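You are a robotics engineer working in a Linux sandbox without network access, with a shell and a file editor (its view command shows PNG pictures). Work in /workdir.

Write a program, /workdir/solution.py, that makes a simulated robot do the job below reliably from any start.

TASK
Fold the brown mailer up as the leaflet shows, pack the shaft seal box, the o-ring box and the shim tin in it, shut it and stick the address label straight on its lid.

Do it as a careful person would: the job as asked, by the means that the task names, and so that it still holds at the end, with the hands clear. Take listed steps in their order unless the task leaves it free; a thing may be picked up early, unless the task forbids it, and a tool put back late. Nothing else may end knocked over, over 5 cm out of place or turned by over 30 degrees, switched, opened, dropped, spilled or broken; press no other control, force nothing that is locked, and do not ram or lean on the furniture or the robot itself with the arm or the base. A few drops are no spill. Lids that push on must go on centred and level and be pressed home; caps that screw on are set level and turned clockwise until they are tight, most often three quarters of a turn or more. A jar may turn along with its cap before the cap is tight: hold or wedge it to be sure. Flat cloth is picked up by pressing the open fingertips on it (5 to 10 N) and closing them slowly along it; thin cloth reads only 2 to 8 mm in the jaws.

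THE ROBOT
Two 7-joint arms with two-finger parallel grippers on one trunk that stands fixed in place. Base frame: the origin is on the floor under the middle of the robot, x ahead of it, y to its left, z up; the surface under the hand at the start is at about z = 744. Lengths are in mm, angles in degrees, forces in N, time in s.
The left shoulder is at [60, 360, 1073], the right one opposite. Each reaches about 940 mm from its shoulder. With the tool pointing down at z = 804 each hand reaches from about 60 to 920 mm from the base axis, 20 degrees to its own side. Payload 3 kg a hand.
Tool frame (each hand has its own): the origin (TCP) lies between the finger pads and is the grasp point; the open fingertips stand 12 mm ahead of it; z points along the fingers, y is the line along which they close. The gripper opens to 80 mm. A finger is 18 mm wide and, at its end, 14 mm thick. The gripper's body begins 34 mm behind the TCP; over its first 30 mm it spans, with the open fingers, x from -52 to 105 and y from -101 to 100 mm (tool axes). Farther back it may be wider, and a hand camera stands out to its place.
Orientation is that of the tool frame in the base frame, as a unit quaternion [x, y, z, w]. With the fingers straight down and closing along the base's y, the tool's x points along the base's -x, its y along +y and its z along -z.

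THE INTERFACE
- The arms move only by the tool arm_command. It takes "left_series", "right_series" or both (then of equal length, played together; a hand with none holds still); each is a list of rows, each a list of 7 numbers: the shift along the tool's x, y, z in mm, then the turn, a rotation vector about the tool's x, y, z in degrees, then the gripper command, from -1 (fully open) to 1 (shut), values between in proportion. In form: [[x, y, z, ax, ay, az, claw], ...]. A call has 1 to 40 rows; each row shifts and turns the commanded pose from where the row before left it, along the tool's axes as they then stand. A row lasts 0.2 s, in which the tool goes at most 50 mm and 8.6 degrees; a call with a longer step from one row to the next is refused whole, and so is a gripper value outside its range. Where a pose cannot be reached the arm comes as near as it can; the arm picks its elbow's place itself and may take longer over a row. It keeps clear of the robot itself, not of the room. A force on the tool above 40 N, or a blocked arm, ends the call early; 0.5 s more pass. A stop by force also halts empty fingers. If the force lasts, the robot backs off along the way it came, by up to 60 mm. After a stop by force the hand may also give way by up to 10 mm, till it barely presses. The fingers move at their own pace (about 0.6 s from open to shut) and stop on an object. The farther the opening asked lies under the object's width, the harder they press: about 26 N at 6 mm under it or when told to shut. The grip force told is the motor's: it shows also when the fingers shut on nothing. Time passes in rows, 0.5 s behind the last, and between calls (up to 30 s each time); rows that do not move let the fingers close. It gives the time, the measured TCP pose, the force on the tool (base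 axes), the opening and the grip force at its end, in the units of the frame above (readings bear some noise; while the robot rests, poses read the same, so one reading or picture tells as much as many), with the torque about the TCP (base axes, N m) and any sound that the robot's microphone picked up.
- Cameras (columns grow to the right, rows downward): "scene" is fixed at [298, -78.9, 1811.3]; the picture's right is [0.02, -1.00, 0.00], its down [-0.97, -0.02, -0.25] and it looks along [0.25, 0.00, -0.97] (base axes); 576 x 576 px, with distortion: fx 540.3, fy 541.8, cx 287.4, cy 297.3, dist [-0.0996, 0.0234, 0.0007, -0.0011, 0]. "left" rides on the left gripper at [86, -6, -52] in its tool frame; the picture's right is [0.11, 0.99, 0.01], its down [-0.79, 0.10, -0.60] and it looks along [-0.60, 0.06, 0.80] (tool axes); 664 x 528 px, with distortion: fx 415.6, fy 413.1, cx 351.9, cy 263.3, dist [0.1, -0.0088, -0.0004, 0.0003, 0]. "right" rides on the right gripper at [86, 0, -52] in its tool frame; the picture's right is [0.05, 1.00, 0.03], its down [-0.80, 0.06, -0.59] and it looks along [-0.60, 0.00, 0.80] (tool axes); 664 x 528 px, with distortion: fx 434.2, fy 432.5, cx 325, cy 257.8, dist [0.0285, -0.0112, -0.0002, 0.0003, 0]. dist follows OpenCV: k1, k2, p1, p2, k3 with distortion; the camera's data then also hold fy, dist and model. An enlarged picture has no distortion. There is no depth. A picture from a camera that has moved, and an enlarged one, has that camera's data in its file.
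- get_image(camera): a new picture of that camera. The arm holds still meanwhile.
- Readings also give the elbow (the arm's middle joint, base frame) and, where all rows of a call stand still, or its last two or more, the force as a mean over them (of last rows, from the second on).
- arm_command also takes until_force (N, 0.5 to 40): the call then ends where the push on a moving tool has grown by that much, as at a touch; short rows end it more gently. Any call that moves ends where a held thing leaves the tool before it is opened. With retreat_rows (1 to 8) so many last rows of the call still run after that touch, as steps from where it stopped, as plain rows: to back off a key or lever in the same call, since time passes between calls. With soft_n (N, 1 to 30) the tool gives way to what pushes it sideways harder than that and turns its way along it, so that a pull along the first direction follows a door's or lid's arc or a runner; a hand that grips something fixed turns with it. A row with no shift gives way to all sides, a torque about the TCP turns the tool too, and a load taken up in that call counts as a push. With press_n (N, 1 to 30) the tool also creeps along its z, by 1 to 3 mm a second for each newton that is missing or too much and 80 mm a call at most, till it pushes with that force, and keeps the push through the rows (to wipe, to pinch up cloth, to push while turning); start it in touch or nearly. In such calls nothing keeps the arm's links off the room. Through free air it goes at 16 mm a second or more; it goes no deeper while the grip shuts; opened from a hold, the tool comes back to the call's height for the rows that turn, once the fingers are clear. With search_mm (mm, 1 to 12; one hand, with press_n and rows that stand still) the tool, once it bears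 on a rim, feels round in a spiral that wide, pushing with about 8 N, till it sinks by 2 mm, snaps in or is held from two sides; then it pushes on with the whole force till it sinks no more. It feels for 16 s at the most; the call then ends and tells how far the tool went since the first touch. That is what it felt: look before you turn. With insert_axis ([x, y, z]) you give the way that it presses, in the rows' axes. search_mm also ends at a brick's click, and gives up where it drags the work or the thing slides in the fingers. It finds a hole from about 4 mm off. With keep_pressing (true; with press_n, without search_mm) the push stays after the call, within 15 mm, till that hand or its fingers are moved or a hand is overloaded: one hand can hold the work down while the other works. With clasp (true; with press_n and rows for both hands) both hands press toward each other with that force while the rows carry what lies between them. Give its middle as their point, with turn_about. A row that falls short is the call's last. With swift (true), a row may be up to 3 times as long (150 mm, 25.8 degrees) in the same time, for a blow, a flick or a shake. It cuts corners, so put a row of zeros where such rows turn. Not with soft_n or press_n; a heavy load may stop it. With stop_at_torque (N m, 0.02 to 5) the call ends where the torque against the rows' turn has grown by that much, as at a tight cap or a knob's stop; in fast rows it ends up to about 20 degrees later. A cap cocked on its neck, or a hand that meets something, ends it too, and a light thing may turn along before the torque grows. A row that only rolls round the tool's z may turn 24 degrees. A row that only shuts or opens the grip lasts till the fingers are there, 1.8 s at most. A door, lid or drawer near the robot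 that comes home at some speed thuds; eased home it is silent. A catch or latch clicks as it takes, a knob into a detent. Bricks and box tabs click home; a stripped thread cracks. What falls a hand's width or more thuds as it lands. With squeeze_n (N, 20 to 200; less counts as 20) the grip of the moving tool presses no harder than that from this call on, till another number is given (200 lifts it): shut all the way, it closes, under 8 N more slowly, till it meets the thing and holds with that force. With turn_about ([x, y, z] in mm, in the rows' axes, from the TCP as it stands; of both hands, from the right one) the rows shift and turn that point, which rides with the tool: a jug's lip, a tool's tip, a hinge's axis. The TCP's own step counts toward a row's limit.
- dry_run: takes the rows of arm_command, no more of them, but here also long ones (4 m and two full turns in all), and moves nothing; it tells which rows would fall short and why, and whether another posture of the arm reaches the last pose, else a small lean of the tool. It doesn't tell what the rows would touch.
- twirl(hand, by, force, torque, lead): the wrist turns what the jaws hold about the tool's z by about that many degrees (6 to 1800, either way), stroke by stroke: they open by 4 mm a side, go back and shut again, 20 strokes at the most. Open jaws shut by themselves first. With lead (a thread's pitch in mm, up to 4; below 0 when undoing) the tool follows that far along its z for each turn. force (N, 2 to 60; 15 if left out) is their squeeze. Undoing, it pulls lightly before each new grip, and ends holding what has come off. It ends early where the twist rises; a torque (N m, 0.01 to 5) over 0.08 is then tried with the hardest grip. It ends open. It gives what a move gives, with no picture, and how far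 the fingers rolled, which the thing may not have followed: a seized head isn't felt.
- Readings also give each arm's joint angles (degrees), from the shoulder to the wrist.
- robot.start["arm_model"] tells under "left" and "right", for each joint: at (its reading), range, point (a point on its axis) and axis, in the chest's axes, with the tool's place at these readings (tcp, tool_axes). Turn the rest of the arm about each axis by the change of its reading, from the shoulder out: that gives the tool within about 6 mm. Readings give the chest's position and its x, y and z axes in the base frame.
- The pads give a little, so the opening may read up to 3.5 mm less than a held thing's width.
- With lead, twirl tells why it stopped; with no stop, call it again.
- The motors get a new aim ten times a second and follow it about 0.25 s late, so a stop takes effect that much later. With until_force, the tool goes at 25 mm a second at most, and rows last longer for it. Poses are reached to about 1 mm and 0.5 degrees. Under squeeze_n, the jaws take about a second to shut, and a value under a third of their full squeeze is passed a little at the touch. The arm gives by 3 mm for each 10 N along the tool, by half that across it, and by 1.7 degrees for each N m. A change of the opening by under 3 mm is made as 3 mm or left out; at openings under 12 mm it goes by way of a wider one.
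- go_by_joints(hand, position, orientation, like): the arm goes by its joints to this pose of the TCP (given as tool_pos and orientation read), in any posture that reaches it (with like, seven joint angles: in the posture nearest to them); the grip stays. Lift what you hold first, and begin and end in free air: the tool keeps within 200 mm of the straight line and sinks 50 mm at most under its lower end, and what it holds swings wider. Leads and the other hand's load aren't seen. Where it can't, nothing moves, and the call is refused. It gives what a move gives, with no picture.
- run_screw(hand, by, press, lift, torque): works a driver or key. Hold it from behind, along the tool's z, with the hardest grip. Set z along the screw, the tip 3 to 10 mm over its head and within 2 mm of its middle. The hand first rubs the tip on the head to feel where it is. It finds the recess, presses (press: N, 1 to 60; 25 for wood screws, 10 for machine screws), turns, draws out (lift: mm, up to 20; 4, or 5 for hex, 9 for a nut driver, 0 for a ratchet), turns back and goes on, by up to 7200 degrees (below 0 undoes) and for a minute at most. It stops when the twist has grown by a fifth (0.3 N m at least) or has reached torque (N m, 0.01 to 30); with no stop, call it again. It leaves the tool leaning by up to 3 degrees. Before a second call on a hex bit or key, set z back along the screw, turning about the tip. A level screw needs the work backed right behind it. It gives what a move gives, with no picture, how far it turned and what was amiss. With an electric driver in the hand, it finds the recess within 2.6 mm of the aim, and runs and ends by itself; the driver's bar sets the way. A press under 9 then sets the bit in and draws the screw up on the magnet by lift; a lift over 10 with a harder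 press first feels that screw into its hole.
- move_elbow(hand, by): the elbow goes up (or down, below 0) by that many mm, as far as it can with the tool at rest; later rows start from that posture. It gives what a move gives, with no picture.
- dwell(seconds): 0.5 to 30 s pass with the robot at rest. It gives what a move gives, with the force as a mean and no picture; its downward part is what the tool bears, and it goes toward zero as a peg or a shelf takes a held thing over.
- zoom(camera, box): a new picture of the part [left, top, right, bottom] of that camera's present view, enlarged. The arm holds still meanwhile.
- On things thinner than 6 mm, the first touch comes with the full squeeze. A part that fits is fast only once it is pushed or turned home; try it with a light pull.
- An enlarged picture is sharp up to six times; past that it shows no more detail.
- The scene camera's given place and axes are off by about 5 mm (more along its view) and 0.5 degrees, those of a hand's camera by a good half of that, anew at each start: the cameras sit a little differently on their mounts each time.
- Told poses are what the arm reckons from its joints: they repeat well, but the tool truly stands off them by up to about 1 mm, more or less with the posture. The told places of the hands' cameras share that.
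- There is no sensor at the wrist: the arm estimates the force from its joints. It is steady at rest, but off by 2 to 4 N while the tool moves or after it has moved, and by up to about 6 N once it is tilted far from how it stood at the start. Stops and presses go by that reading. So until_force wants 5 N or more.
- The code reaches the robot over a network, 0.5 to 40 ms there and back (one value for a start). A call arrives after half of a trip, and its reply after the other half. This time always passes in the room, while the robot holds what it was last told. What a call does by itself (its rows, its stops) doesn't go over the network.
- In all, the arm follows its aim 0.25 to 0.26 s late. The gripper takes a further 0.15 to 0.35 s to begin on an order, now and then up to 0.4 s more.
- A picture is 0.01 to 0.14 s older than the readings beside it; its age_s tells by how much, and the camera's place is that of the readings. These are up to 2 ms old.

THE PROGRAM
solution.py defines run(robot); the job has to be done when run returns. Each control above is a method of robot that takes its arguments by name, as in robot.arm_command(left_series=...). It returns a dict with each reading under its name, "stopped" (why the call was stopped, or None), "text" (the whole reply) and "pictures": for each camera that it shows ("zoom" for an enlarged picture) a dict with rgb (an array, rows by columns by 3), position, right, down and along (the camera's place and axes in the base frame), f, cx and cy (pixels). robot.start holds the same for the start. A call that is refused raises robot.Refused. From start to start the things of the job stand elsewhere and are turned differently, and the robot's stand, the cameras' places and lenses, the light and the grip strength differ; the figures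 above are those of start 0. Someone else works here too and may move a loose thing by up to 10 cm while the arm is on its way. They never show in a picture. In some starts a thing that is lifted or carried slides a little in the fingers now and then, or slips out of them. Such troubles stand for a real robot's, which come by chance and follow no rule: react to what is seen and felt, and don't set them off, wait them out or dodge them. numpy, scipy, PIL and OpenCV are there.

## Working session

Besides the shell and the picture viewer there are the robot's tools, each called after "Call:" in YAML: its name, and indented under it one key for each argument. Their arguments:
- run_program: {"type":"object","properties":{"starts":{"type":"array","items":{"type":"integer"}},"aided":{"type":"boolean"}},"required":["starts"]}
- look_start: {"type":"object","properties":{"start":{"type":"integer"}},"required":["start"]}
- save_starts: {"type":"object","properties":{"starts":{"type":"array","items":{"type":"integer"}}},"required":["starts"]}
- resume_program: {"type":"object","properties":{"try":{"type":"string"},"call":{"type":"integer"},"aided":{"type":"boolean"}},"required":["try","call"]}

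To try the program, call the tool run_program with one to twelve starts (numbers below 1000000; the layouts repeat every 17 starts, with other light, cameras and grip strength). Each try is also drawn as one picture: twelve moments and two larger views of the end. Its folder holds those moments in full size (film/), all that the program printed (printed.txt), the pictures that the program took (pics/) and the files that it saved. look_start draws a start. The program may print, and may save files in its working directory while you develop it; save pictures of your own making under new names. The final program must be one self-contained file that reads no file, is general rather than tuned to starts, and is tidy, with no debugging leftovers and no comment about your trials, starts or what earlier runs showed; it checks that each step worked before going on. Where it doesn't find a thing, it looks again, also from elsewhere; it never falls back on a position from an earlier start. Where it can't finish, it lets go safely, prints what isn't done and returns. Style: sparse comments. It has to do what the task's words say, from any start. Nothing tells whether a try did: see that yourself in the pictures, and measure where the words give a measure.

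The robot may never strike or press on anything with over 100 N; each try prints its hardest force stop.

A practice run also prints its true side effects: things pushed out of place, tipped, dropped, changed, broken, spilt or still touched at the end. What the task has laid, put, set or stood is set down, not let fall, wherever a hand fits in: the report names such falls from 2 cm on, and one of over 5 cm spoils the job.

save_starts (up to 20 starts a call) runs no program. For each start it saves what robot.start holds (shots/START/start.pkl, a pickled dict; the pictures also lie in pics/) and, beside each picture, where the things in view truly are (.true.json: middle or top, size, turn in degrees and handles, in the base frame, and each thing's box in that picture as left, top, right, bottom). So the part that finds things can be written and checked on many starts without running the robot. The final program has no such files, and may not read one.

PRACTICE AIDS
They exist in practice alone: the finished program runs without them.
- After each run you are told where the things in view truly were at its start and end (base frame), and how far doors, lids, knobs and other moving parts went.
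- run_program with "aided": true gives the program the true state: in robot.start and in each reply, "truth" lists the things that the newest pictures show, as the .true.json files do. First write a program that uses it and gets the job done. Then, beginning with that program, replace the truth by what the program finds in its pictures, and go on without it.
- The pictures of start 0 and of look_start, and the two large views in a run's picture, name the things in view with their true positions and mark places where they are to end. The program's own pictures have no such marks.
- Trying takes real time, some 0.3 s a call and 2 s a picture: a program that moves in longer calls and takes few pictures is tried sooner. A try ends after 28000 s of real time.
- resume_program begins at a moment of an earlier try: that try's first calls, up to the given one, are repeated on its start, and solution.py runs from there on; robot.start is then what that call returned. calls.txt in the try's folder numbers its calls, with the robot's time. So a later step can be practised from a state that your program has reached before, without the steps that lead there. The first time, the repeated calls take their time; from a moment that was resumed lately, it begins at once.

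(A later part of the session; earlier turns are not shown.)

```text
truly, at the end (base frame, mm): brown mailer middle [527.0, 38.0, 746.0], turned -106.0 degrees; address label middle [521.0, 19.0, 808.0], turned -105.0 degrees; brown mailer left wall top middle [552.0, 125.0, 809.0], turned to 84.5 degrees (shut 90.0, open 0.0); brown mailer right wall top middle [503.0, -49.0, 809.0], turned to 82.9 degrees (shut 90.0, open 0.0); label feeder middle [653.0, -390.0, 782.0], turned -129.0 degrees; brown mailer left outer wall middle [553.0, 128.0, 777.0], turned to 89.6 degrees (shut 90.0, open 0.0); brown mailer left lid wing middle [550.0, 117.0, 783.0], turned to 89.1 degrees (shut 90.0, open 0.0); brown mailer left inner wall middle [551.0, 121.0, 778.0], turned to 94.8 degrees (shut 90.0, open 0.0); brown mailer right outer wall middle [502.0, -52.0, 777.0], turned to 89.6 degrees (shut 90.0, open 0.0); brown mailer right lid wing middle [506.0, -40.0, 783.0], turned to 92.2 degrees (shut 90.0, open 0.0); brown mailer right inner wall middle [504.0, -45.0, 779.0], turned to 96.4 degrees (shut 90.0, open 0.0); brown mailer lid middle [528.0, 38.0, 806.0], turned to 91.2 degrees (shut 90.0, open 0.0); brown mailer front wall middle [470.0, 54.0, 777.0], turned to 89.3 degrees (shut 90.0, open 0.0); brown mailer tuck flap middle [473.0, 53.0, 776.0], turned to 88.4 degrees (shut 90.0, open 0.0); brown mailer back wall middle [584.0, 22.0, 777.0], turned to 91.1 degrees (shut 90.0, open 0.0); blue work t-shirt middle [658.0, 597.0, 786.0], its own corners (two of the hem, then the upper outer ends) [[525.0, 609.0, 746.0], [666.0, 613.0, 745.0], [553.0, 506.0, 748.0], [584.0, 662.0, 745.0]], the middle of its top edge [786.0, 554.0, 753.0], 13% lying open
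truly, parts that move: brown mailer front wall turns from 90 (shut) to 0 (open) degrees: 0 at the start, 0 to 127.7 on the way, 89.3 at the end; brown mailer right outer wall turns from 90 (shut) to 0 (open) degrees: -0 at the start, -0.6 to 90.4 on the way, 89.6 at the end; brown mailer right front ear turns from 90 (shut) to 0 (open) degrees: -0 at the start, -0 to 152.1 on the way, 89.5 at the end; brown mailer back wall turns from 90 (shut) to 0 (open) degrees: -0 at the start, -0 to 150.8 on the way, 91.1 at the end; brown mailer right wall top turns from 90 (shut) to 0 (open) degrees: 0 at the start, 0 to 98.8 on the way, 82.9 at the end; brown mailer right back ear turns from 90 (shut) to 0 (open) degrees: 0 at the start, -38.2 to 150.9 on the way, 89.5 at the end; brown mailer left inner wall turns from 90 (shut) to 0 (open) degrees: 0 at the start, 0 to 98.8 on the way, 94.8 at the end; brown mailer right inner wall turns from 90 (shut) to 0 (open) degrees: 0 at the start, 0 to 104.4 on the way, 96.4 at the end
Trying to raise the front wall: the shaft seal box is not gripped

start 4030: the program ran to its end; ended at 1012 s after 671 calls; force stops 0; side effects: none; picture: runs/104_start4030/film.png
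truly, at the start (base frame, mm): brown mailer middle [491.0, 109.0, 738.0], turned -174.0 degrees; shaft seal box middle [460.0, 314.0, 746.0], turned 170.0 degrees; brown mailer inside top [492.0, 105.0, 740.0], turned -174.0 degrees; o-ring box middle [638.0, 330.0, 746.0], turned -61.0 degrees; shim tin middle [386.0, 312.0, 746.0], turned -145.0 degrees; address label middle [342.0, -312.0, 812.0], turned -103.0 degrees; brown mailer lid middle [511.0, -70.0, 738.0], turned to -0.0 degrees (shut 90.0, open 0.0); brown mailer back wall middle [501.0, 19.0, 738.0], turned to -0.0 degrees (shut 90.0, open 0.0); brown mailer left lid wing middle [615.0, -59.0, 738.0], turned to 0.0 degrees (shut 90.0, open 0.0); brown mailer left back ear middle [616.0, 33.0, 738.0], turned to 0.0 degrees (shut 90.0, open 0.0); brown mailer tuck flap middle [520.0, -154.0, 738.0], turned to -0.0 degrees (shut 90.0, open 0.0); brown mailer right lid wing middle [406.0, -82.0, 738.0], turned to 0.0 degrees (shut 90.0, open 0.0); brown mailer right back ear middle [385.0, 8.0, 738.0], turned to 0.0 degrees (shut 90.0, open 0.0); brown mailer left outer wall middle [615.0, 122.0, 738.0], turned to -0.0 degrees (shut 90.0, open 0.0); brown mailer left wall top middle [650.0, 126.0, 738.0], turned to 0.0 degrees (shut 90.0, open 0.0); brown mailer front wall middle [481.0, 198.0, 738.0], turned to 0.0 degrees (shut 90.0, open 0.0)
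truly, at the end (base frame, mm): brown mailer middle [523.0, -49.0, 738.0], turned -106.0 degrees; address label middle [518.0, -67.0, 801.0], turned -106.0 degrees; label feeder middle [382.0, -321.0, 774.0], turned -103.0 degrees; brown mailer left wall top middle [547.0, 37.0, 802.0], turned to 82.7 degrees (shut 90.0, open 0.0); brown mailer right wall top middle [499.0, -136.0, 802.0], turned to 81.0 degrees (shut 90.0, open 0.0); brown mailer left outer wall middle [548.0, 41.0, 770.0], turned to 89.6 degrees (shut 90.0, open 0.0); brown mailer left lid wing middle [546.0, 30.0, 776.0], turned to 89.1 degrees (shut 90.0, open 0.0); brown mailer left inner wall middle [546.0, 34.0, 771.0], turned to 96.5 degrees (shut 90.0, open 0.0); brown mailer right outer wall middle [498.0, -140.0, 770.0], turned to 89.6 degrees (shut 90.0, open 0.0); brown mailer right lid wing middle [502.0, -128.0, 776.0], turned to 91.5 degrees (shut 90.0, open 0.0); brown mailer right inner wall middle [500.0, -133.0, 772.0], turned to 98.2 degrees (shut 90.0, open 0.0); brown mailer lid middle [523.0, -50.0, 799.0], turned to 91.2 degrees (shut 90.0, open 0.0); brown mailer front wall middle [466.0, -33.0, 770.0], turned to 89.3 degrees (shut 90.0, open 0.0); brown mailer tuck flap middle [469.0, -34.0, 769.0], turned to 88.3 degrees (shut 90.0, open 0.0); brown mailer back wall middle [579.0, -65.0, 770.0], turned to 91.1 degrees (shut 90.0, open 0.0)
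truly, parts that move: brown mailer lid turns from 90 (shut) to 0 (open) degrees: -0 at the start, -117.2 to 91.5 on the way, 91.2 at the end; brown mailer back wall turns from 90 (shut) to 0 (open) degrees: -0 at the start, -0 to 150.2 on the way, 91.1 at the end; brown mailer left lid wing turns from 90 (shut) to 0 (open) degrees: 0 at the start, -0.3 to 148.6 on the way, 89.1 at the end; brown mailer left back ear turns from 90 (shut) to 0 (open) degrees: 0 at the start, -35.9 to 152.6 on the way, 89.5 at the end; brown mailer tuck flap turns from 90 (shut) to 0 (open) degrees: -0 at the start, -0 to 133 on the way, 88.3 at the end; brown mailer right lid wing turns from 90 (shut) to 0 (open) degrees: 0 at the start, 0 to 156.9 on the way, 91.5 at the end; brown mailer right back ear turns from 90 (shut) to 0 (open) degrees: 0 at the start, -35.9 to 150.9 on the way, 89.5 at the end; brown mailer left outer wall turns from 90 (shut) to 0 (open) degrees: -0 at the start, -0 to 90.3 on the way, 89.6 at the end

start 4031: the program ran to its end; ended at 982 s after 660 calls; force stops 1, the hardest at 40 N; side effects: none; picture: runs/104_start4031/film.png
truly, at the start (base frame, mm): brown mailer middle [507.0, 47.0, 738.0], turned -101.0 degrees; shaft seal box middle [405.0, 345.0, 746.0], turned -42.0 degrees; brown mailer inside top [511.0, 46.0, 739.0], turned -101.0 degrees; o-ring box middle [531.0, 398.0, 745.0], turned -133.0 degrees; shim tin middle [661.0, 313.0, 745.0], turned 175.0 degrees; address label middle [680.0, -230.0, 811.0], turned -50.0 degrees; brown mailer right back ear middle [572.0, -85.0, 738.0], turned to 0.0 degrees (shut 90.0, open 0.0); brown mailer right outer wall middle [483.0, -76.0, 738.0], turned to -0.0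 degrees (shut 90.0, open 0.0); brown mailer right wall top middle [476.0, -110.0, 738.0], turned to 0.0 degrees (shut 90.0, open 0.0); brown mailer right inner wall middle [469.0, -144.0, 738.0], turned to 0.0 degrees (shut 90.0, open 0.0); brown mailer right lid wing middle [663.0, -91.0, 738.0], turned to 0.0 degrees (shut 90.0, open 0.0); brown mailer back wall middle [596.0, 29.0, 738.0], turned to -0.0 degrees (shut 90.0, open 0.0); label feeder middle [711.0, -204.0, 774.0], turned -50.0 degrees; brown mailer right front ear middle [397.0, -50.0, 738.0], turned to -0.0 degrees (shut 90.0, open 0.0); brown mailer lid middle [683.0, 12.0, 738.0], turned to -0.0 degrees (shut 90.0, open 0.0); brown mailer front wall middle [418.0, 64.0, 738.0], turned to 0.0 degrees (shut 90.0, open 0.0)
truly, at the end (base frame, mm): brown mailer middle [525.0, 128.0, 738.0], turned -121.0 degrees; address label middle [513.0, 111.0, 800.0], turned -121.0 degrees; brown mailer left wall top middle [572.0, 205.0, 801.0], turned to 83.1 degrees (shut 90.0, open 0.0); brown mailer right wall top middle [478.0, 51.0, 802.0], turned to 79.7 degrees (shut 90.0, open 0.0); brown mailer left lid wing middle [569.0, 198.0, 775.0], turned to 89.1 degrees (shut 90.0, open 0.0); brown mailer left outer wall middle [574.0, 208.0, 770.0], turned to 89.6 degrees (shut 90.0, open 0.0); brown mailer left inner wall middle [570.0, 202.0, 771.0], turned to 96.2 degrees (shut 90.0, open 0.0); label feeder middle [711.0, -204.0, 774.0], turned -50.0 degrees; brown mailer lid middle [526.0, 128.0, 799.0], turned to 91.2 degrees (shut 90.0, open 0.0); brown mailer right outer wall middle [477.0, 48.0, 770.0], turned to 89.6 degrees (shut 90.0, open 0.0); brown mailer front wall middle [475.0, 159.0,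 769.0], turned to 89.3 degrees (shut 90.0, open 0.0); brown mailer right lid wing middle [483.0, 57.0, 775.0], turned to 89.1 degrees (shut 90.0, open 0.0); brown mailer tuck flap middle [477.0, 158.0, 768.0], turned to 88.4 degrees (shut 90.0, open 0.0); brown mailer right inner wall middle [480.0, 54.0, 771.0], turned to 99.5 degrees (shut 90.0, open 0.0); brown mailer back wall middle [575.0, 98.0, 770.0], turned to 91.1 degrees (shut 90.0, open 0.0)
truly, parts that move: brown mailer right back ear turns from 90 (shut) to 0 (open) degrees: 0 at the start, -29.8 to 150.2 on the way, 89.5 at the end; brown mailer right outer wall turns from 90 (shut) to 0 (open) degrees: -0 at the start, -0 to 90.4 on the way, 89.6 at the end; brown mailer right wall top turns from 90 (shut) to 0 (open) degrees: 0 at the start, 0 to 92.4 on the way, 79.7 at the end; brown mailer right inner wall turns from 90 (shut) to 0 (open) degrees: 0 at the start, 0 to 110.2 on the way, 99.5 at the end; brown mailer right lid wing turns from 90 (shut) to 0 (open) degrees: 0 at the start, 0 to 150.4 on the way, 89.1 at the end; brown mailer back wall turns from 90 (shut) to 0 (open) degrees: -0 at the start, -0 to 148.7 on the way, 91.1 at the end; brown mailer right front ear turns from 90 (shut) to 0 (open) degrees: -0 at the start, -0 to 150.6 on the way, 89.5 at the end; brown mailer lid turns from 90 (shut) to 0 (open) degrees: -0 at the start, -115.3 to 91.2 on the way, 91.2 at the end
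Trying to pack the o-ring box: the o-ring box is not gripped

start 4032: the program ran to its end; ended at 1294 s after 827 calls; force stops 0; side effects: none; picture: runs/104_start4032/film.png
truly, at the start (base frame, mm): brown mailer middle [557.0, -10.0, 749.0], turned 43.0 degrees; shaft seal box middle [350.0, 300.0, 757.0], turned 125.0 degrees; brown mailer inside top [555.0, -7.0, 751.0], turned 43.0 degrees; o-ring box middle [479.0, 342.0, 757.0], turned 1.0 degrees; shim tin middle [562.0, 287.0, 757.0], turned 91.0 degrees; address label middle [513.0, -346.0, 823.0], turned -117.0 degrees; brown mailer left outer wall middle [466.0, -95.0, 749.0], turned to -0.0 degrees (shut 90.0, open 0.0); brown mailer left wall top middle [440.0, -119.0, 749.0], turned to 0.0 degrees (shut 90.0, open 0.0); brown mailer left back ear middle [412.0, -23.0, 749.0], turned to 0.0 degrees (shut 90.0, open 0.0); brown mailer left inner wall middle [415.0, -142.0, 749.0], turned to 0.0 degrees (shut 90.0, open 0.0); brown mailer left front ear middle [533.0, -154.0, 749.0], turned to -0.0 degrees (shut 90.0, open 0.0); brown mailer back wall middle [496.0, 57.0, 749.0], turned to -0.0 degrees (shut 90.0, open 0.0); brown mailer front wall middle [619.0, -76.0, 749.0], turned to 0.0 degrees (shut 90.0, open 0.0); brown mailer left lid wing middle [358.0, 51.0, 749.0], turned to 0.0 degrees (shut 90.0, open 0.0); brown mailer right lid wing middle [513.0, 194.0, 749.0], turned to 0.0 degrees (shut 90.0, open 0.0); brown mailer lid middle [436.0, 122.0, 749.0], turned to -0.0 degrees (shut 90.0, open 0.0)
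truly, at the end (base frame, mm): brown mailer middle [439.0, -82.0, 749.0], turned -121.0 degrees; address label middle [427.0, -97.0, 812.0], turned -121.0 degrees; label feeder middle [549.0, -364.0, 785.0], turned -117.0 degrees; brown mailer left wall top middle [485.0, -5.0, 813.0], turned to 82.6 degrees (shut 90.0, open 0.0); brown mailer left outer wall middle [486.0, -2.0, 781.0], turned to 89.6 degrees (shut 90.0, open 0.0); brown mailer left lid wing middle [481.0, -12.0, 787.0], turned to 89.1 degrees (shut 90.0, open 0.0); brown mailer left inner wall middle [483.0, -8.0, 782.0], turned to 96.7 degrees (shut 90.0, open 0.0); brown mailer right wall top middle [393.0, -160.0, 813.0], turned to 80.5 degrees (shut 90.0, open 0.0); brown mailer lid middle [439.0, -82.0, 810.0], turned to 91.2 degrees (shut 90.0, open 0.0); brown mailer right outer wall middle [391.0, -163.0, 781.0], turned to 89.6 degrees (shut 90.0, open 0.0); brown mailer right lid wing middle [398.0, -153.0, 787.0], turned to 90.5 degrees (shut 90.0, open 0.0); brown mailer right inner wall middle [395.0, -157.0, 783.0], turned to 98.7 degrees (shut 90.0, open 0.0); brown mailer front wall middle [388.0, -52.0, 781.0], turned to 89.3 degrees (shut 90.0, open 0.0); brown mailer tuck flap middle [390.0, -53.0, 780.0], turned to 88.4 degrees (shut 90.0, open 0.0); brown mailer back wall middle [489.0, -112.0, 781.0], turned to 91.1 degrees (shut 90.0, open 0.0)
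truly, parts that move: brown mailer left outer wall turns from 90 (shut) to 0 (open) degrees: -0 at the start, -0 to 90.4 on the way, 89.6 at the end; brown mailer left wall top turns from 90 (shut) to 0 (open) degrees: 0 at the start, -0.2 to 98.4 on the way, 82.6 at the end; brown mailer left back ear turns from 90 (shut) to 0 (open) degrees: 0 at the start, -33.6 to 153.4 on the way, 89.5 at the end; brown mailer left inner wall turns from 90 (shut) to 0 (open) degrees: 0 at the start, 0 to 110.7 on the way, 96.7 at the end; brown mailer left front ear turns from 90 (shut) to 0 (open) degrees: -0 at the start, -0 to 153 on the way, 89.5 at the end; brown mailer back wall turns from 90 (shut) to 0 (open) degrees: -0 at the start, -0 to 149.6 on the way, 91.1 at the end; brown mailer front wall turns from 90 (shut) to 0 (open) degrees: 0 at the start, 0 to 127.6 on the way, 89.3 at the end; brown mailer left lid wing turns from 90 (shut) to 0 (open) degrees: 0 at the start, -0.2 to 151.9 on the way, 89.1 at the end

start 4033: the program ran to its end; ended at 956 s after 638 calls; force stops 1, the hardest at 45 N; side effects: none; picture: runs/104_start4033/film.png
truly, at the start (base frame, mm): brown mailer middle [380.0, -17.0, 735.0], turned -104.0 degrees; shaft seal box middle [433.0, 347.0, 743.0], turned 133.0 degrees; brown mailer inside top [384.0, -18.0, 737.0], turned -104.0 degrees; o-ring box middle [620.0, 299.0, 742.0], turned 139.0 degrees; shim tin middle [624.0, 193.0, 743.0], turned 170.0 degrees; address label middle [526.0, -319.0, 809.0], turned -120.0 degrees; brown mailer right lid wing middle [529.0, -163.0, 735.0], turned to 0.0 degrees (shut 90.0, open 0.0); brown mailer lid middle [554.0, -60.0, 735.0], turned to -0.0 degrees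 (shut 90.0, open 0.0); brown mailer tuck flap middle [637.0, -81.0, 735.0], turned to -0.0 degrees (shut 90.0, open 0.0); brown mailer right back ear middle [438.0, -151.0, 735.0], turned to 0.0 degrees (shut 90.0, open 0.0); brown mailer back wall middle [468.0, -39.0, 735.0], turned to -0.0 degrees (shut 90.0, open 0.0); brown mailer left lid wing middle [580.0, 42.0, 735.0], turned to 0.0 degrees (shut 90.0, open 0.0); label feeder middle [562.0, -340.0, 771.0], turned -120.0 degrees; brown mailer right outer wall middle [350.0, -138.0, 735.0], turned to -0.0 degrees (shut 90.0, open 0.0); brown mailer left back ear middle [494.0, 74.0, 735.0], turned to 0.0 degrees (shut 90.0, open 0.0); mailer leaflet middle [840.0, -123.0, 866.0], turned -86.0 degrees
truly, at the end (base frame, mm): brown mailer middle [499.0, -55.0, 735.0], turned -105.0 degrees; address label middle [492.0, -72.0, 798.0], turned -105.0 degrees; label feeder middle [562.0, -340.0, 771.0], turned -120.0 degrees; brown mailer left wall top middle [523.0, 32.0, 799.0], turned to 81.2 degrees (shut 90.0, open 0.0); brown mailer right wall top middle [476.0, -142.0, 799.0], turned to 79.3 degrees (shut 90.0, open 0.0); brown mailer left front ear middle [491.0, 41.0, 766.0], turned to 89.5 degrees (shut 90.0, open 0.0); brown mailer left outer wall middle [524.0, 36.0, 767.0], turned to 89.6 degrees (shut 90.0, open 0.0); brown mailer left lid wing middle [521.0, 24.0, 773.0], turned to 91.3 degrees (shut 90.0, open 0.0); brown mailer left inner wall middle [522.0, 29.0, 768.0], turned to 98.1 degrees (shut 90.0, open 0.0); brown mailer right outer wall middle [475.0, -145.0, 767.0], turned to 89.7 degrees (shut 90.0, open 0.0); brown mailer right lid wing middle [478.0, -134.0, 773.0], turned to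 89.1 degrees (shut 90.0, open 0.0); brown mailer right inner wall middle [477.0, -138.0, 768.0], turned to 99.9 degrees (shut 90.0, open 0.0); brown mailer lid middle [500.0, -55.0, 796.0], turned to 91.2 degrees (shut 90.0, open 0.0); brown mailer front wall middle [442.0, -39.0, 766.0], turned to 89.3 degrees (shut 90.0, open 0.0); brown mailer tuck flap middle [445.0, -40.0, 766.0], turned to 88.4 degrees (shut 90.0, open 0.0); brown mailer back wall middle [556.0, -70.0, 767.0], turned to 91.1 degrees (shut 90.0, open 0.0)
truly, parts that move: brown mailer right lid wing turns from 90 (shut) to 0 (open) degrees: 0 at the start, 0 to 150.6 on the way, 89.1 at the end; brown mailer lid turns from 90 (shut) to 0 (open) degrees: -0 at the start, -116.5 to 91.5 on the way, 91.2 at the end; brown mailer tuck flap turns from 90 (shut) to 0 (open) degrees: -0 at the start, -0.2 to 132.9 on the way, 88.4 at the end; brown mailer right back ear turns from 90 (shut) to 0 (open) degrees: 0 at the start, -37.8 to 148.5 on the way, 89.5 at the end; brown mailer back wall turns from 90 (shut) to 0 (open) degrees: -0 at the start, -0.1 to 150.6 on the way, 91.1 at the end; brown mailer left lid wing turns from 90 (shut) to 0 (open) degrees: 0 at the start, -0.6 to 156.3 on the way, 91.3 at the end; brown mailer right outer wall turns from 90 (shut) to 0 (open) degrees: -0 at the start, -0 to 90.4 on the way, 89.7 at the end; brown mailer left back ear turns from 90 (shut) to 0 (open) degrees: 0 at the start, -37.8 to 154.8 on the way, 89.5 at the end

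start 4034: the program ran to its end; ended at 973 s after 651 calls; force stops 0; side effects: none; picture: runs/104_start4034/film.png
truly, at the start (base frame, mm): brown mailer middle [452.0, -5.0, 744.0], turned -112.0 degrees; shaft seal box middle [406.0, 226.0, 751.0], turned -11.0 degrees; brown mailer inside top [456.0, -6.0, 745.0], turned -112.0 degrees; o-ring box middle [679.0, 152.0, 751.0], turned -105.0 degrees; shim tin middle [357.0, 166.0, 751.0], turned 19.0 degrees; address label middle [581.0, -270.0, 817.0], turned -96.0 degrees; label feeder middle [621.0, -275.0, 780.0], turned -96.0 degrees; brown mailer left inner wall middle [526.0, 175.0, 744.0], turned to 0.0 degrees (shut 90.0, open 0.0); brown mailer right lid wing middle [579.0, -170.0, 744.0], turned to 0.0 degrees (shut 90.0, open 0.0); brown mailer left wall top middle [513.0, 143.0, 744.0], turned to 0.0 degrees (shut 90.0, open 0.0); brown mailer right back ear middle [491.0, -146.0, 744.0], turned to 0.0 degrees (shut 90.0, open 0.0); brown mailer left outer wall middle [500.0, 111.0, 744.0], turned to -0.0 degrees (shut 90.0, open 0.0); brown mailer left back ear middle [579.0, 69.0, 744.0], turned to 0.0 degrees (shut 90.0, open 0.0); brown mailer lid middle [618.0, -73.0, 744.0], turned to -0.0 degrees (shut 90.0, open 0.0); brown mailer tuck flap middle [697.0, -105.0, 744.0], turned to -0.0 degrees (shut 90.0, open 0.0); brown mailer right wall top middle [392.0, -153.0, 744.0], turned to 0.0 degrees (shut 90.0, open 0.0)
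truly, at the end (base frame, mm): brown mailer middle [529.0, 13.0, 744.0], turned -106.0 degrees; address label middle [521.0, -7.0, 806.0], turned -107.0 degrees; label feeder middle [622.0, -275.0, 780.0], turned -96.0 degrees; brown mailer left wall top middle [554.0, 100.0, 807.0], turned to 83.1 degrees (shut 90.0, open 0.0); brown mailer right wall top middle [503.0, -73.0, 807.0], turned to 79.6 degrees (shut 90.0, open 0.0); brown mailer left outer wall middle [555.0, 103.0, 776.0], turned to 89.6 degrees (shut 90.0, open 0.0); brown mailer left lid wing middle [553.0, 92.0, 781.0], turned to 89.7 degrees (shut 90.0, open 0.0); brown mailer left inner wall middle [553.0, 96.0, 777.0], turned to 96.2 degrees (shut 90.0, open 0.0); brown mailer right outer wall middle [502.0, -77.0, 776.0], turned to 89.7 degrees (shut 90.0, open 0.0); brown mailer right lid wing middle [506.0, -66.0, 781.0], turned to 89.1 degrees (shut 90.0, open 0.0); brown mailer right inner wall middle [504.0, -70.0, 777.0], turned to 99.6 degrees (shut 90.0, open 0.0); brown mailer lid middle [529.0, 13.0, 804.0], turned to 91.3 degrees (shut 90.0, open 0.0); brown mailer front wall middle [472.0, 30.0, 775.0], turned to 89.4 degrees (shut 90.0, open 0.0); brown mailer tuck flap middle [475.0, 29.0, 774.0], turned to 88.3 degrees (shut 90.0, open 0.0); brown mailer back wall middle [585.0, -3.0, 775.0], turned to 91.0 degrees (shut 90.0, open 0.0)
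truly, parts that move: brown mailer left inner wall turns from 90 (shut) to 0 (open) degrees: 0 at the start, 0 to 101.4 on the way, 96.2 at the end; brown mailer right lid wing turns from 90 (shut) to 0 (open) degrees: 0 at the start, -0.8 to 151 on the way, 89.1 at the end; brown mailer left wall top turns from 90 (shut) to 0 (open) degrees: 0 at the start, -0.2 to 99.1 on the way, 83.1 at the end; brown mailer right back ear turns from 90 (shut) to 0 (open) degrees: 0 at the start, -34.3 to 149 on the way, 89.5 at the end; brown mailer left outer wall turns from 90 (shut) to 0 (open) degrees: -0 at the start, -0 to 90.1 on the way, 89.6 at the end; brown mailer left back ear turns from 90 (shut) to 0 (open) degrees: 0 at the start, -34.3 to 155.4 on the way, 89.5 at the end; brown mailer lid turns from 90 (shut) to 0 (open) degrees: -0 at the start, -116.3 to 91.5 on the way, 91.3 at the end; brown mailer tuck flap turns from 90 (shut) to 0 (open) degrees: -0 at the start, -0 to 133 on the way, 88.3 at the end

start 4035: the program ran to its end; ended at 974 s after 653 calls; force stops 1, the hardest at 40 N; side effects: none; picture: runs/104_start4035/film.png
truly, at the start (base frame, mm): brown mailer middle [525.0, -54.0, 751.0], turned -77.0 degrees; shaft seal box middle [713.0, 213.0, 759.0], turned -62.0 degrees; brown mailer inside top [529.0, -53.0, 753.0], turned -77.0 degrees; o-ring box middle [592.0, 296.0, 758.0], turned 131.0 degrees; shim tin middle [374.0, 261.0, 758.0], turned -72.0 degrees; address label middle [678.0, -276.0, 825.0], turned -94.0 degrees; brown mailer right outer wall middle [554.0, -175.0, 751.0], turned to -0.0 degrees (shut 90.0, open 0.0); brown mailer right wall top middle [562.0, -209.0, 751.0], turned to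 0.0 degrees (shut 90.0, open 0.0); brown mailer right front ear middle [465.0, -187.0, 751.0], turned to -0.0 degrees (shut 90.0, open 0.0); brown mailer right back ear middle [639.0, -147.0, 751.0], turned to 0.0 degrees (shut 90.0, open 0.0); brown mailer right inner wall middle [570.0, -243.0, 751.0], turned to 0.0 degrees (shut 90.0, open 0.0); brown mailer front wall middle [437.0, -74.0, 751.0], turned to 0.0 degrees (shut 90.0, open 0.0); brown mailer back wall middle [614.0, -33.0, 751.0], turned to -0.0 degrees (shut 90.0, open 0.0); brown mailer left inner wall middle [481.0, 135.0, 751.0], turned to 0.0 degrees (shut 90.0, open 0.0); label feeder middle [718.0, -279.0, 787.0], turned -94.0 degrees; brown mailer left back ear middle [586.0, 80.0, 751.0], turned to 0.0 degrees (shut 90.0, open 0.0)
truly, at the end (base frame, mm): brown mailer middle [528.0, 39.0, 751.0], turned -107.0 degrees; address label middle [523.0, 20.0, 814.0], turned -107.0 degrees; brown mailer left wall top middle [554.0, 126.0, 814.0], turned to 85.0 degrees (shut 90.0, open 0.0); brown mailer right wall top middle [502.0, -47.0, 815.0], turned to 82.6 degrees (shut 90.0, open 0.0); brown mailer left outer wall middle [555.0, 129.0, 783.0], turned to 89.6 degrees (shut 90.0, open 0.0); brown mailer left lid wing middle [552.0, 118.0, 788.0], turned to 89.1 degrees (shut 90.0, open 0.0); brown mailer left inner wall middle [553.0, 122.0, 784.0], turned to 94.4 degrees (shut 90.0, open 0.0); label feeder middle [718.0, -279.0, 787.0], turned -94.0 degrees; brown mailer right outer wall middle [502.0, -50.0, 783.0], turned to 89.6 degrees (shut 90.0, open 0.0); brown mailer right lid wing middle [505.0, -40.0, 788.0], turned to 89.1 degrees (shut 90.0, open 0.0); brown mailer right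 inner wall middle [504.0, -43.0, 784.0], turned to 96.7 degrees (shut 90.0, open 0.0); brown mailer lid middle [529.0, 39.0, 812.0], turned to 91.3 degrees (shut 90.0, open 0.0); brown mailer front wall middle [471.0, 56.0, 782.0], turned to 89.4 degrees (shut 90.0, open 0.0); brown mailer tuck flap middle [474.0, 55.0, 781.0], turned to 88.3 degrees (shut 90.0, open 0.0); brown mailer back wall middle [584.0, 23.0, 783.0], turned to 91.0 degrees (shut 90.0, open 0.0)
truly, parts that move: brown mailer right outer wall turns from 90 (shut) to 0 (open) degrees: -0 at the start, -0 to 90.4 on the way, 89.6 at the end; brown mailer right wall top turns from 90 (shut) to 0 (open) degrees: 0 at the start, 0 to 96 on the way, 82.6 at the end; brown mailer right front ear turns from 90 (shut) to 0 (open) degrees: -0 at the start, -0 to 153.1 on the way, 89.5 at the end; brown mailer right back ear turns from 90 (shut) to 0 (open) degrees: 0 at the start, -37.6 to 148.8 on the way, 89.5 at the end; brown mailer right inner wall turns from 90 (shut) to 0 (open) degrees: 0 at the start, 0 to 102.3 on the way, 96.7 at the end; brown mailer front wall turns from 90 (shut) to 0 (open) degrees: 0 at the start, 0 to 127.9 on the way, 89.4 at the end; brown mailer back wall turns from 90 (shut) to 0 (open) degrees: -0 at the start, -0 to 150.6 on the way, 91 at the end; brown mailer left inner wall turns from 90 (shut) to 0 (open) degrees: 0 at the start, 0 to 98.7 on the way, 94.4 at the end
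```

```bash
cd /workdir && ls runs/104_start220 runs/104_start220/pics && cat runs/104_start220/printed.txt && cat runs/104_start220/calls.txt | head -60
```

```text
runs/104_start220:
calls.txt
film
film.png
pics
printed.txt
solution.py

runs/104_start220/pics:
000_left.json
000_left.png
000_right.json
000_right.png
000_scene.json
000_scene.png
021_scene.json
021_scene.png
028_zoom.json
028_zoom.png
029_left.json
029_left.png
030_right.json
030_right.png
033_left.json
033_left.png
035_left.json
035_left.png
038_left.json
038_left.png
042_right.json
042_right.png
044_right.json
044_right.png
047_right.json
047_right.png
060_left.json
060_left.png
067_left.json
067_left.png
076_left.json
076_left.png
081_left.json
081_left.png
087_right.json
087_right.png
097_scene.json
097_scene.png
103_zoom.json
103_zoom.png
104_left.json
104_left.png
105_right.json
105_right.png
110_scene.json
110_scene.png
116_zoom.json
116_zoom.png
117_left.json
117_left.png
118_right.json
118_right.png
120_left.json
120_left.png
122_left.json
122_left.png
125_left.json
125_left.png
128_right.json
128_right.png
131_right.json
131_right.png
133_right.json
133_right.png
144_left.json
144_left.png
151_left.json
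151_left.png
158_left.json
158_left.png
163_left.json
163_left.png
169_right.json
169_right.png
178_scene.json
178_scene.png
184_zoom.json
184_zoom.png
185_left.json
185_left.png
186_right.json
186_right.png
192_scene.json
192_scene.png
197_zoom.json
197_zoom.png
198_left.json
198_left.png
199_right.json
199_right.png
201_left.json
201_left.png
204_left.json
204_left.png
206_left.json
206_left.png
209_right.json
209_right.png
211_right.json
211_right.png
214_right.json
214_right.png
224_left.json
224_left.png
230_left.json
230_left.png
238_left.json
238_left.png
242_left.json
242_left.png
248_right.json
248_right.png
257_scene.json
257_scene.png
Trying to find the things: the shaft seal box is not found
Trying to find the things: the shaft seal box is not found
Trying to find the things: the shaft seal box is not found
Not done: find the things; raise the front wall; raise the back wall; fold and lock the right side; fold and lock the left side; crease the tuck flap; crease the left wing; crease the right wing; pack the shaft seal box; pack the o-ring box; pack the shim tin; shut the lid; lay the label on the lid; press label and lid down
1 4.4 s go_by_joints
2 6.0 s arm_command
3 9.8 s go_by_joints
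4 11.0 s arm_command
5 12.0 s arm_command
6 12.8 s arm_command
7 13.8 s move_elbow
8 14.6 s arm_command
9 15.3 s arm_command
10 16.2 s arm_command
11 17.7 s arm_command
12 18.8 s move_elbow
13 20.1 s arm_command
14 21.1 s arm_command
15 22.2 s move_elbow
16 25.1 s arm_command
17 25.1 s get_image
18 26.1 s move_elbow
19 29.1 s arm_command
20 30.8 s arm_command
21 31.6 s arm_command
22 34.0 s arm_command
23 34.0 s zoom
24 34.0 s get_image
25 34.1 s get_image
26 36.9 s arm_command
27 36.9 s get_image
28 40.0 s arm_command
29 40.0 s get_image
30 42.4 s arm_command
31 42.5 s get_image
32 46.0 s arm_command
33 49.6 s arm_command
34 49.6 s get_image
35 53.4 s arm_command
36 53.5 s get_image
37 56.0 s arm_command
38 56.0 s get_image
39 58.8 s arm_command
40 59.9 s move_elbow
41 63.1 s arm_command
42 64.0 s move_elbow
43 64.9 s arm_command
44 69.7 s arm_command
45 71.4 s arm_command
46 74.1 s arm_command
47 78.5 s arm_command
48 78.5 s get_image
49 80.7 s arm_command
50 81.5 s arm_command
51 84.0 s arm_command
52 85.2 s move_elbow
53 86.1 s arm_command
54 86.1 s get_image
55 88.1 s arm_command
56 89.2 s arm_command
57 90.3 s move_elbow
58 91.2 s arm_command
59 92.1 s arm_command
60 94.4 s arm_command
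```

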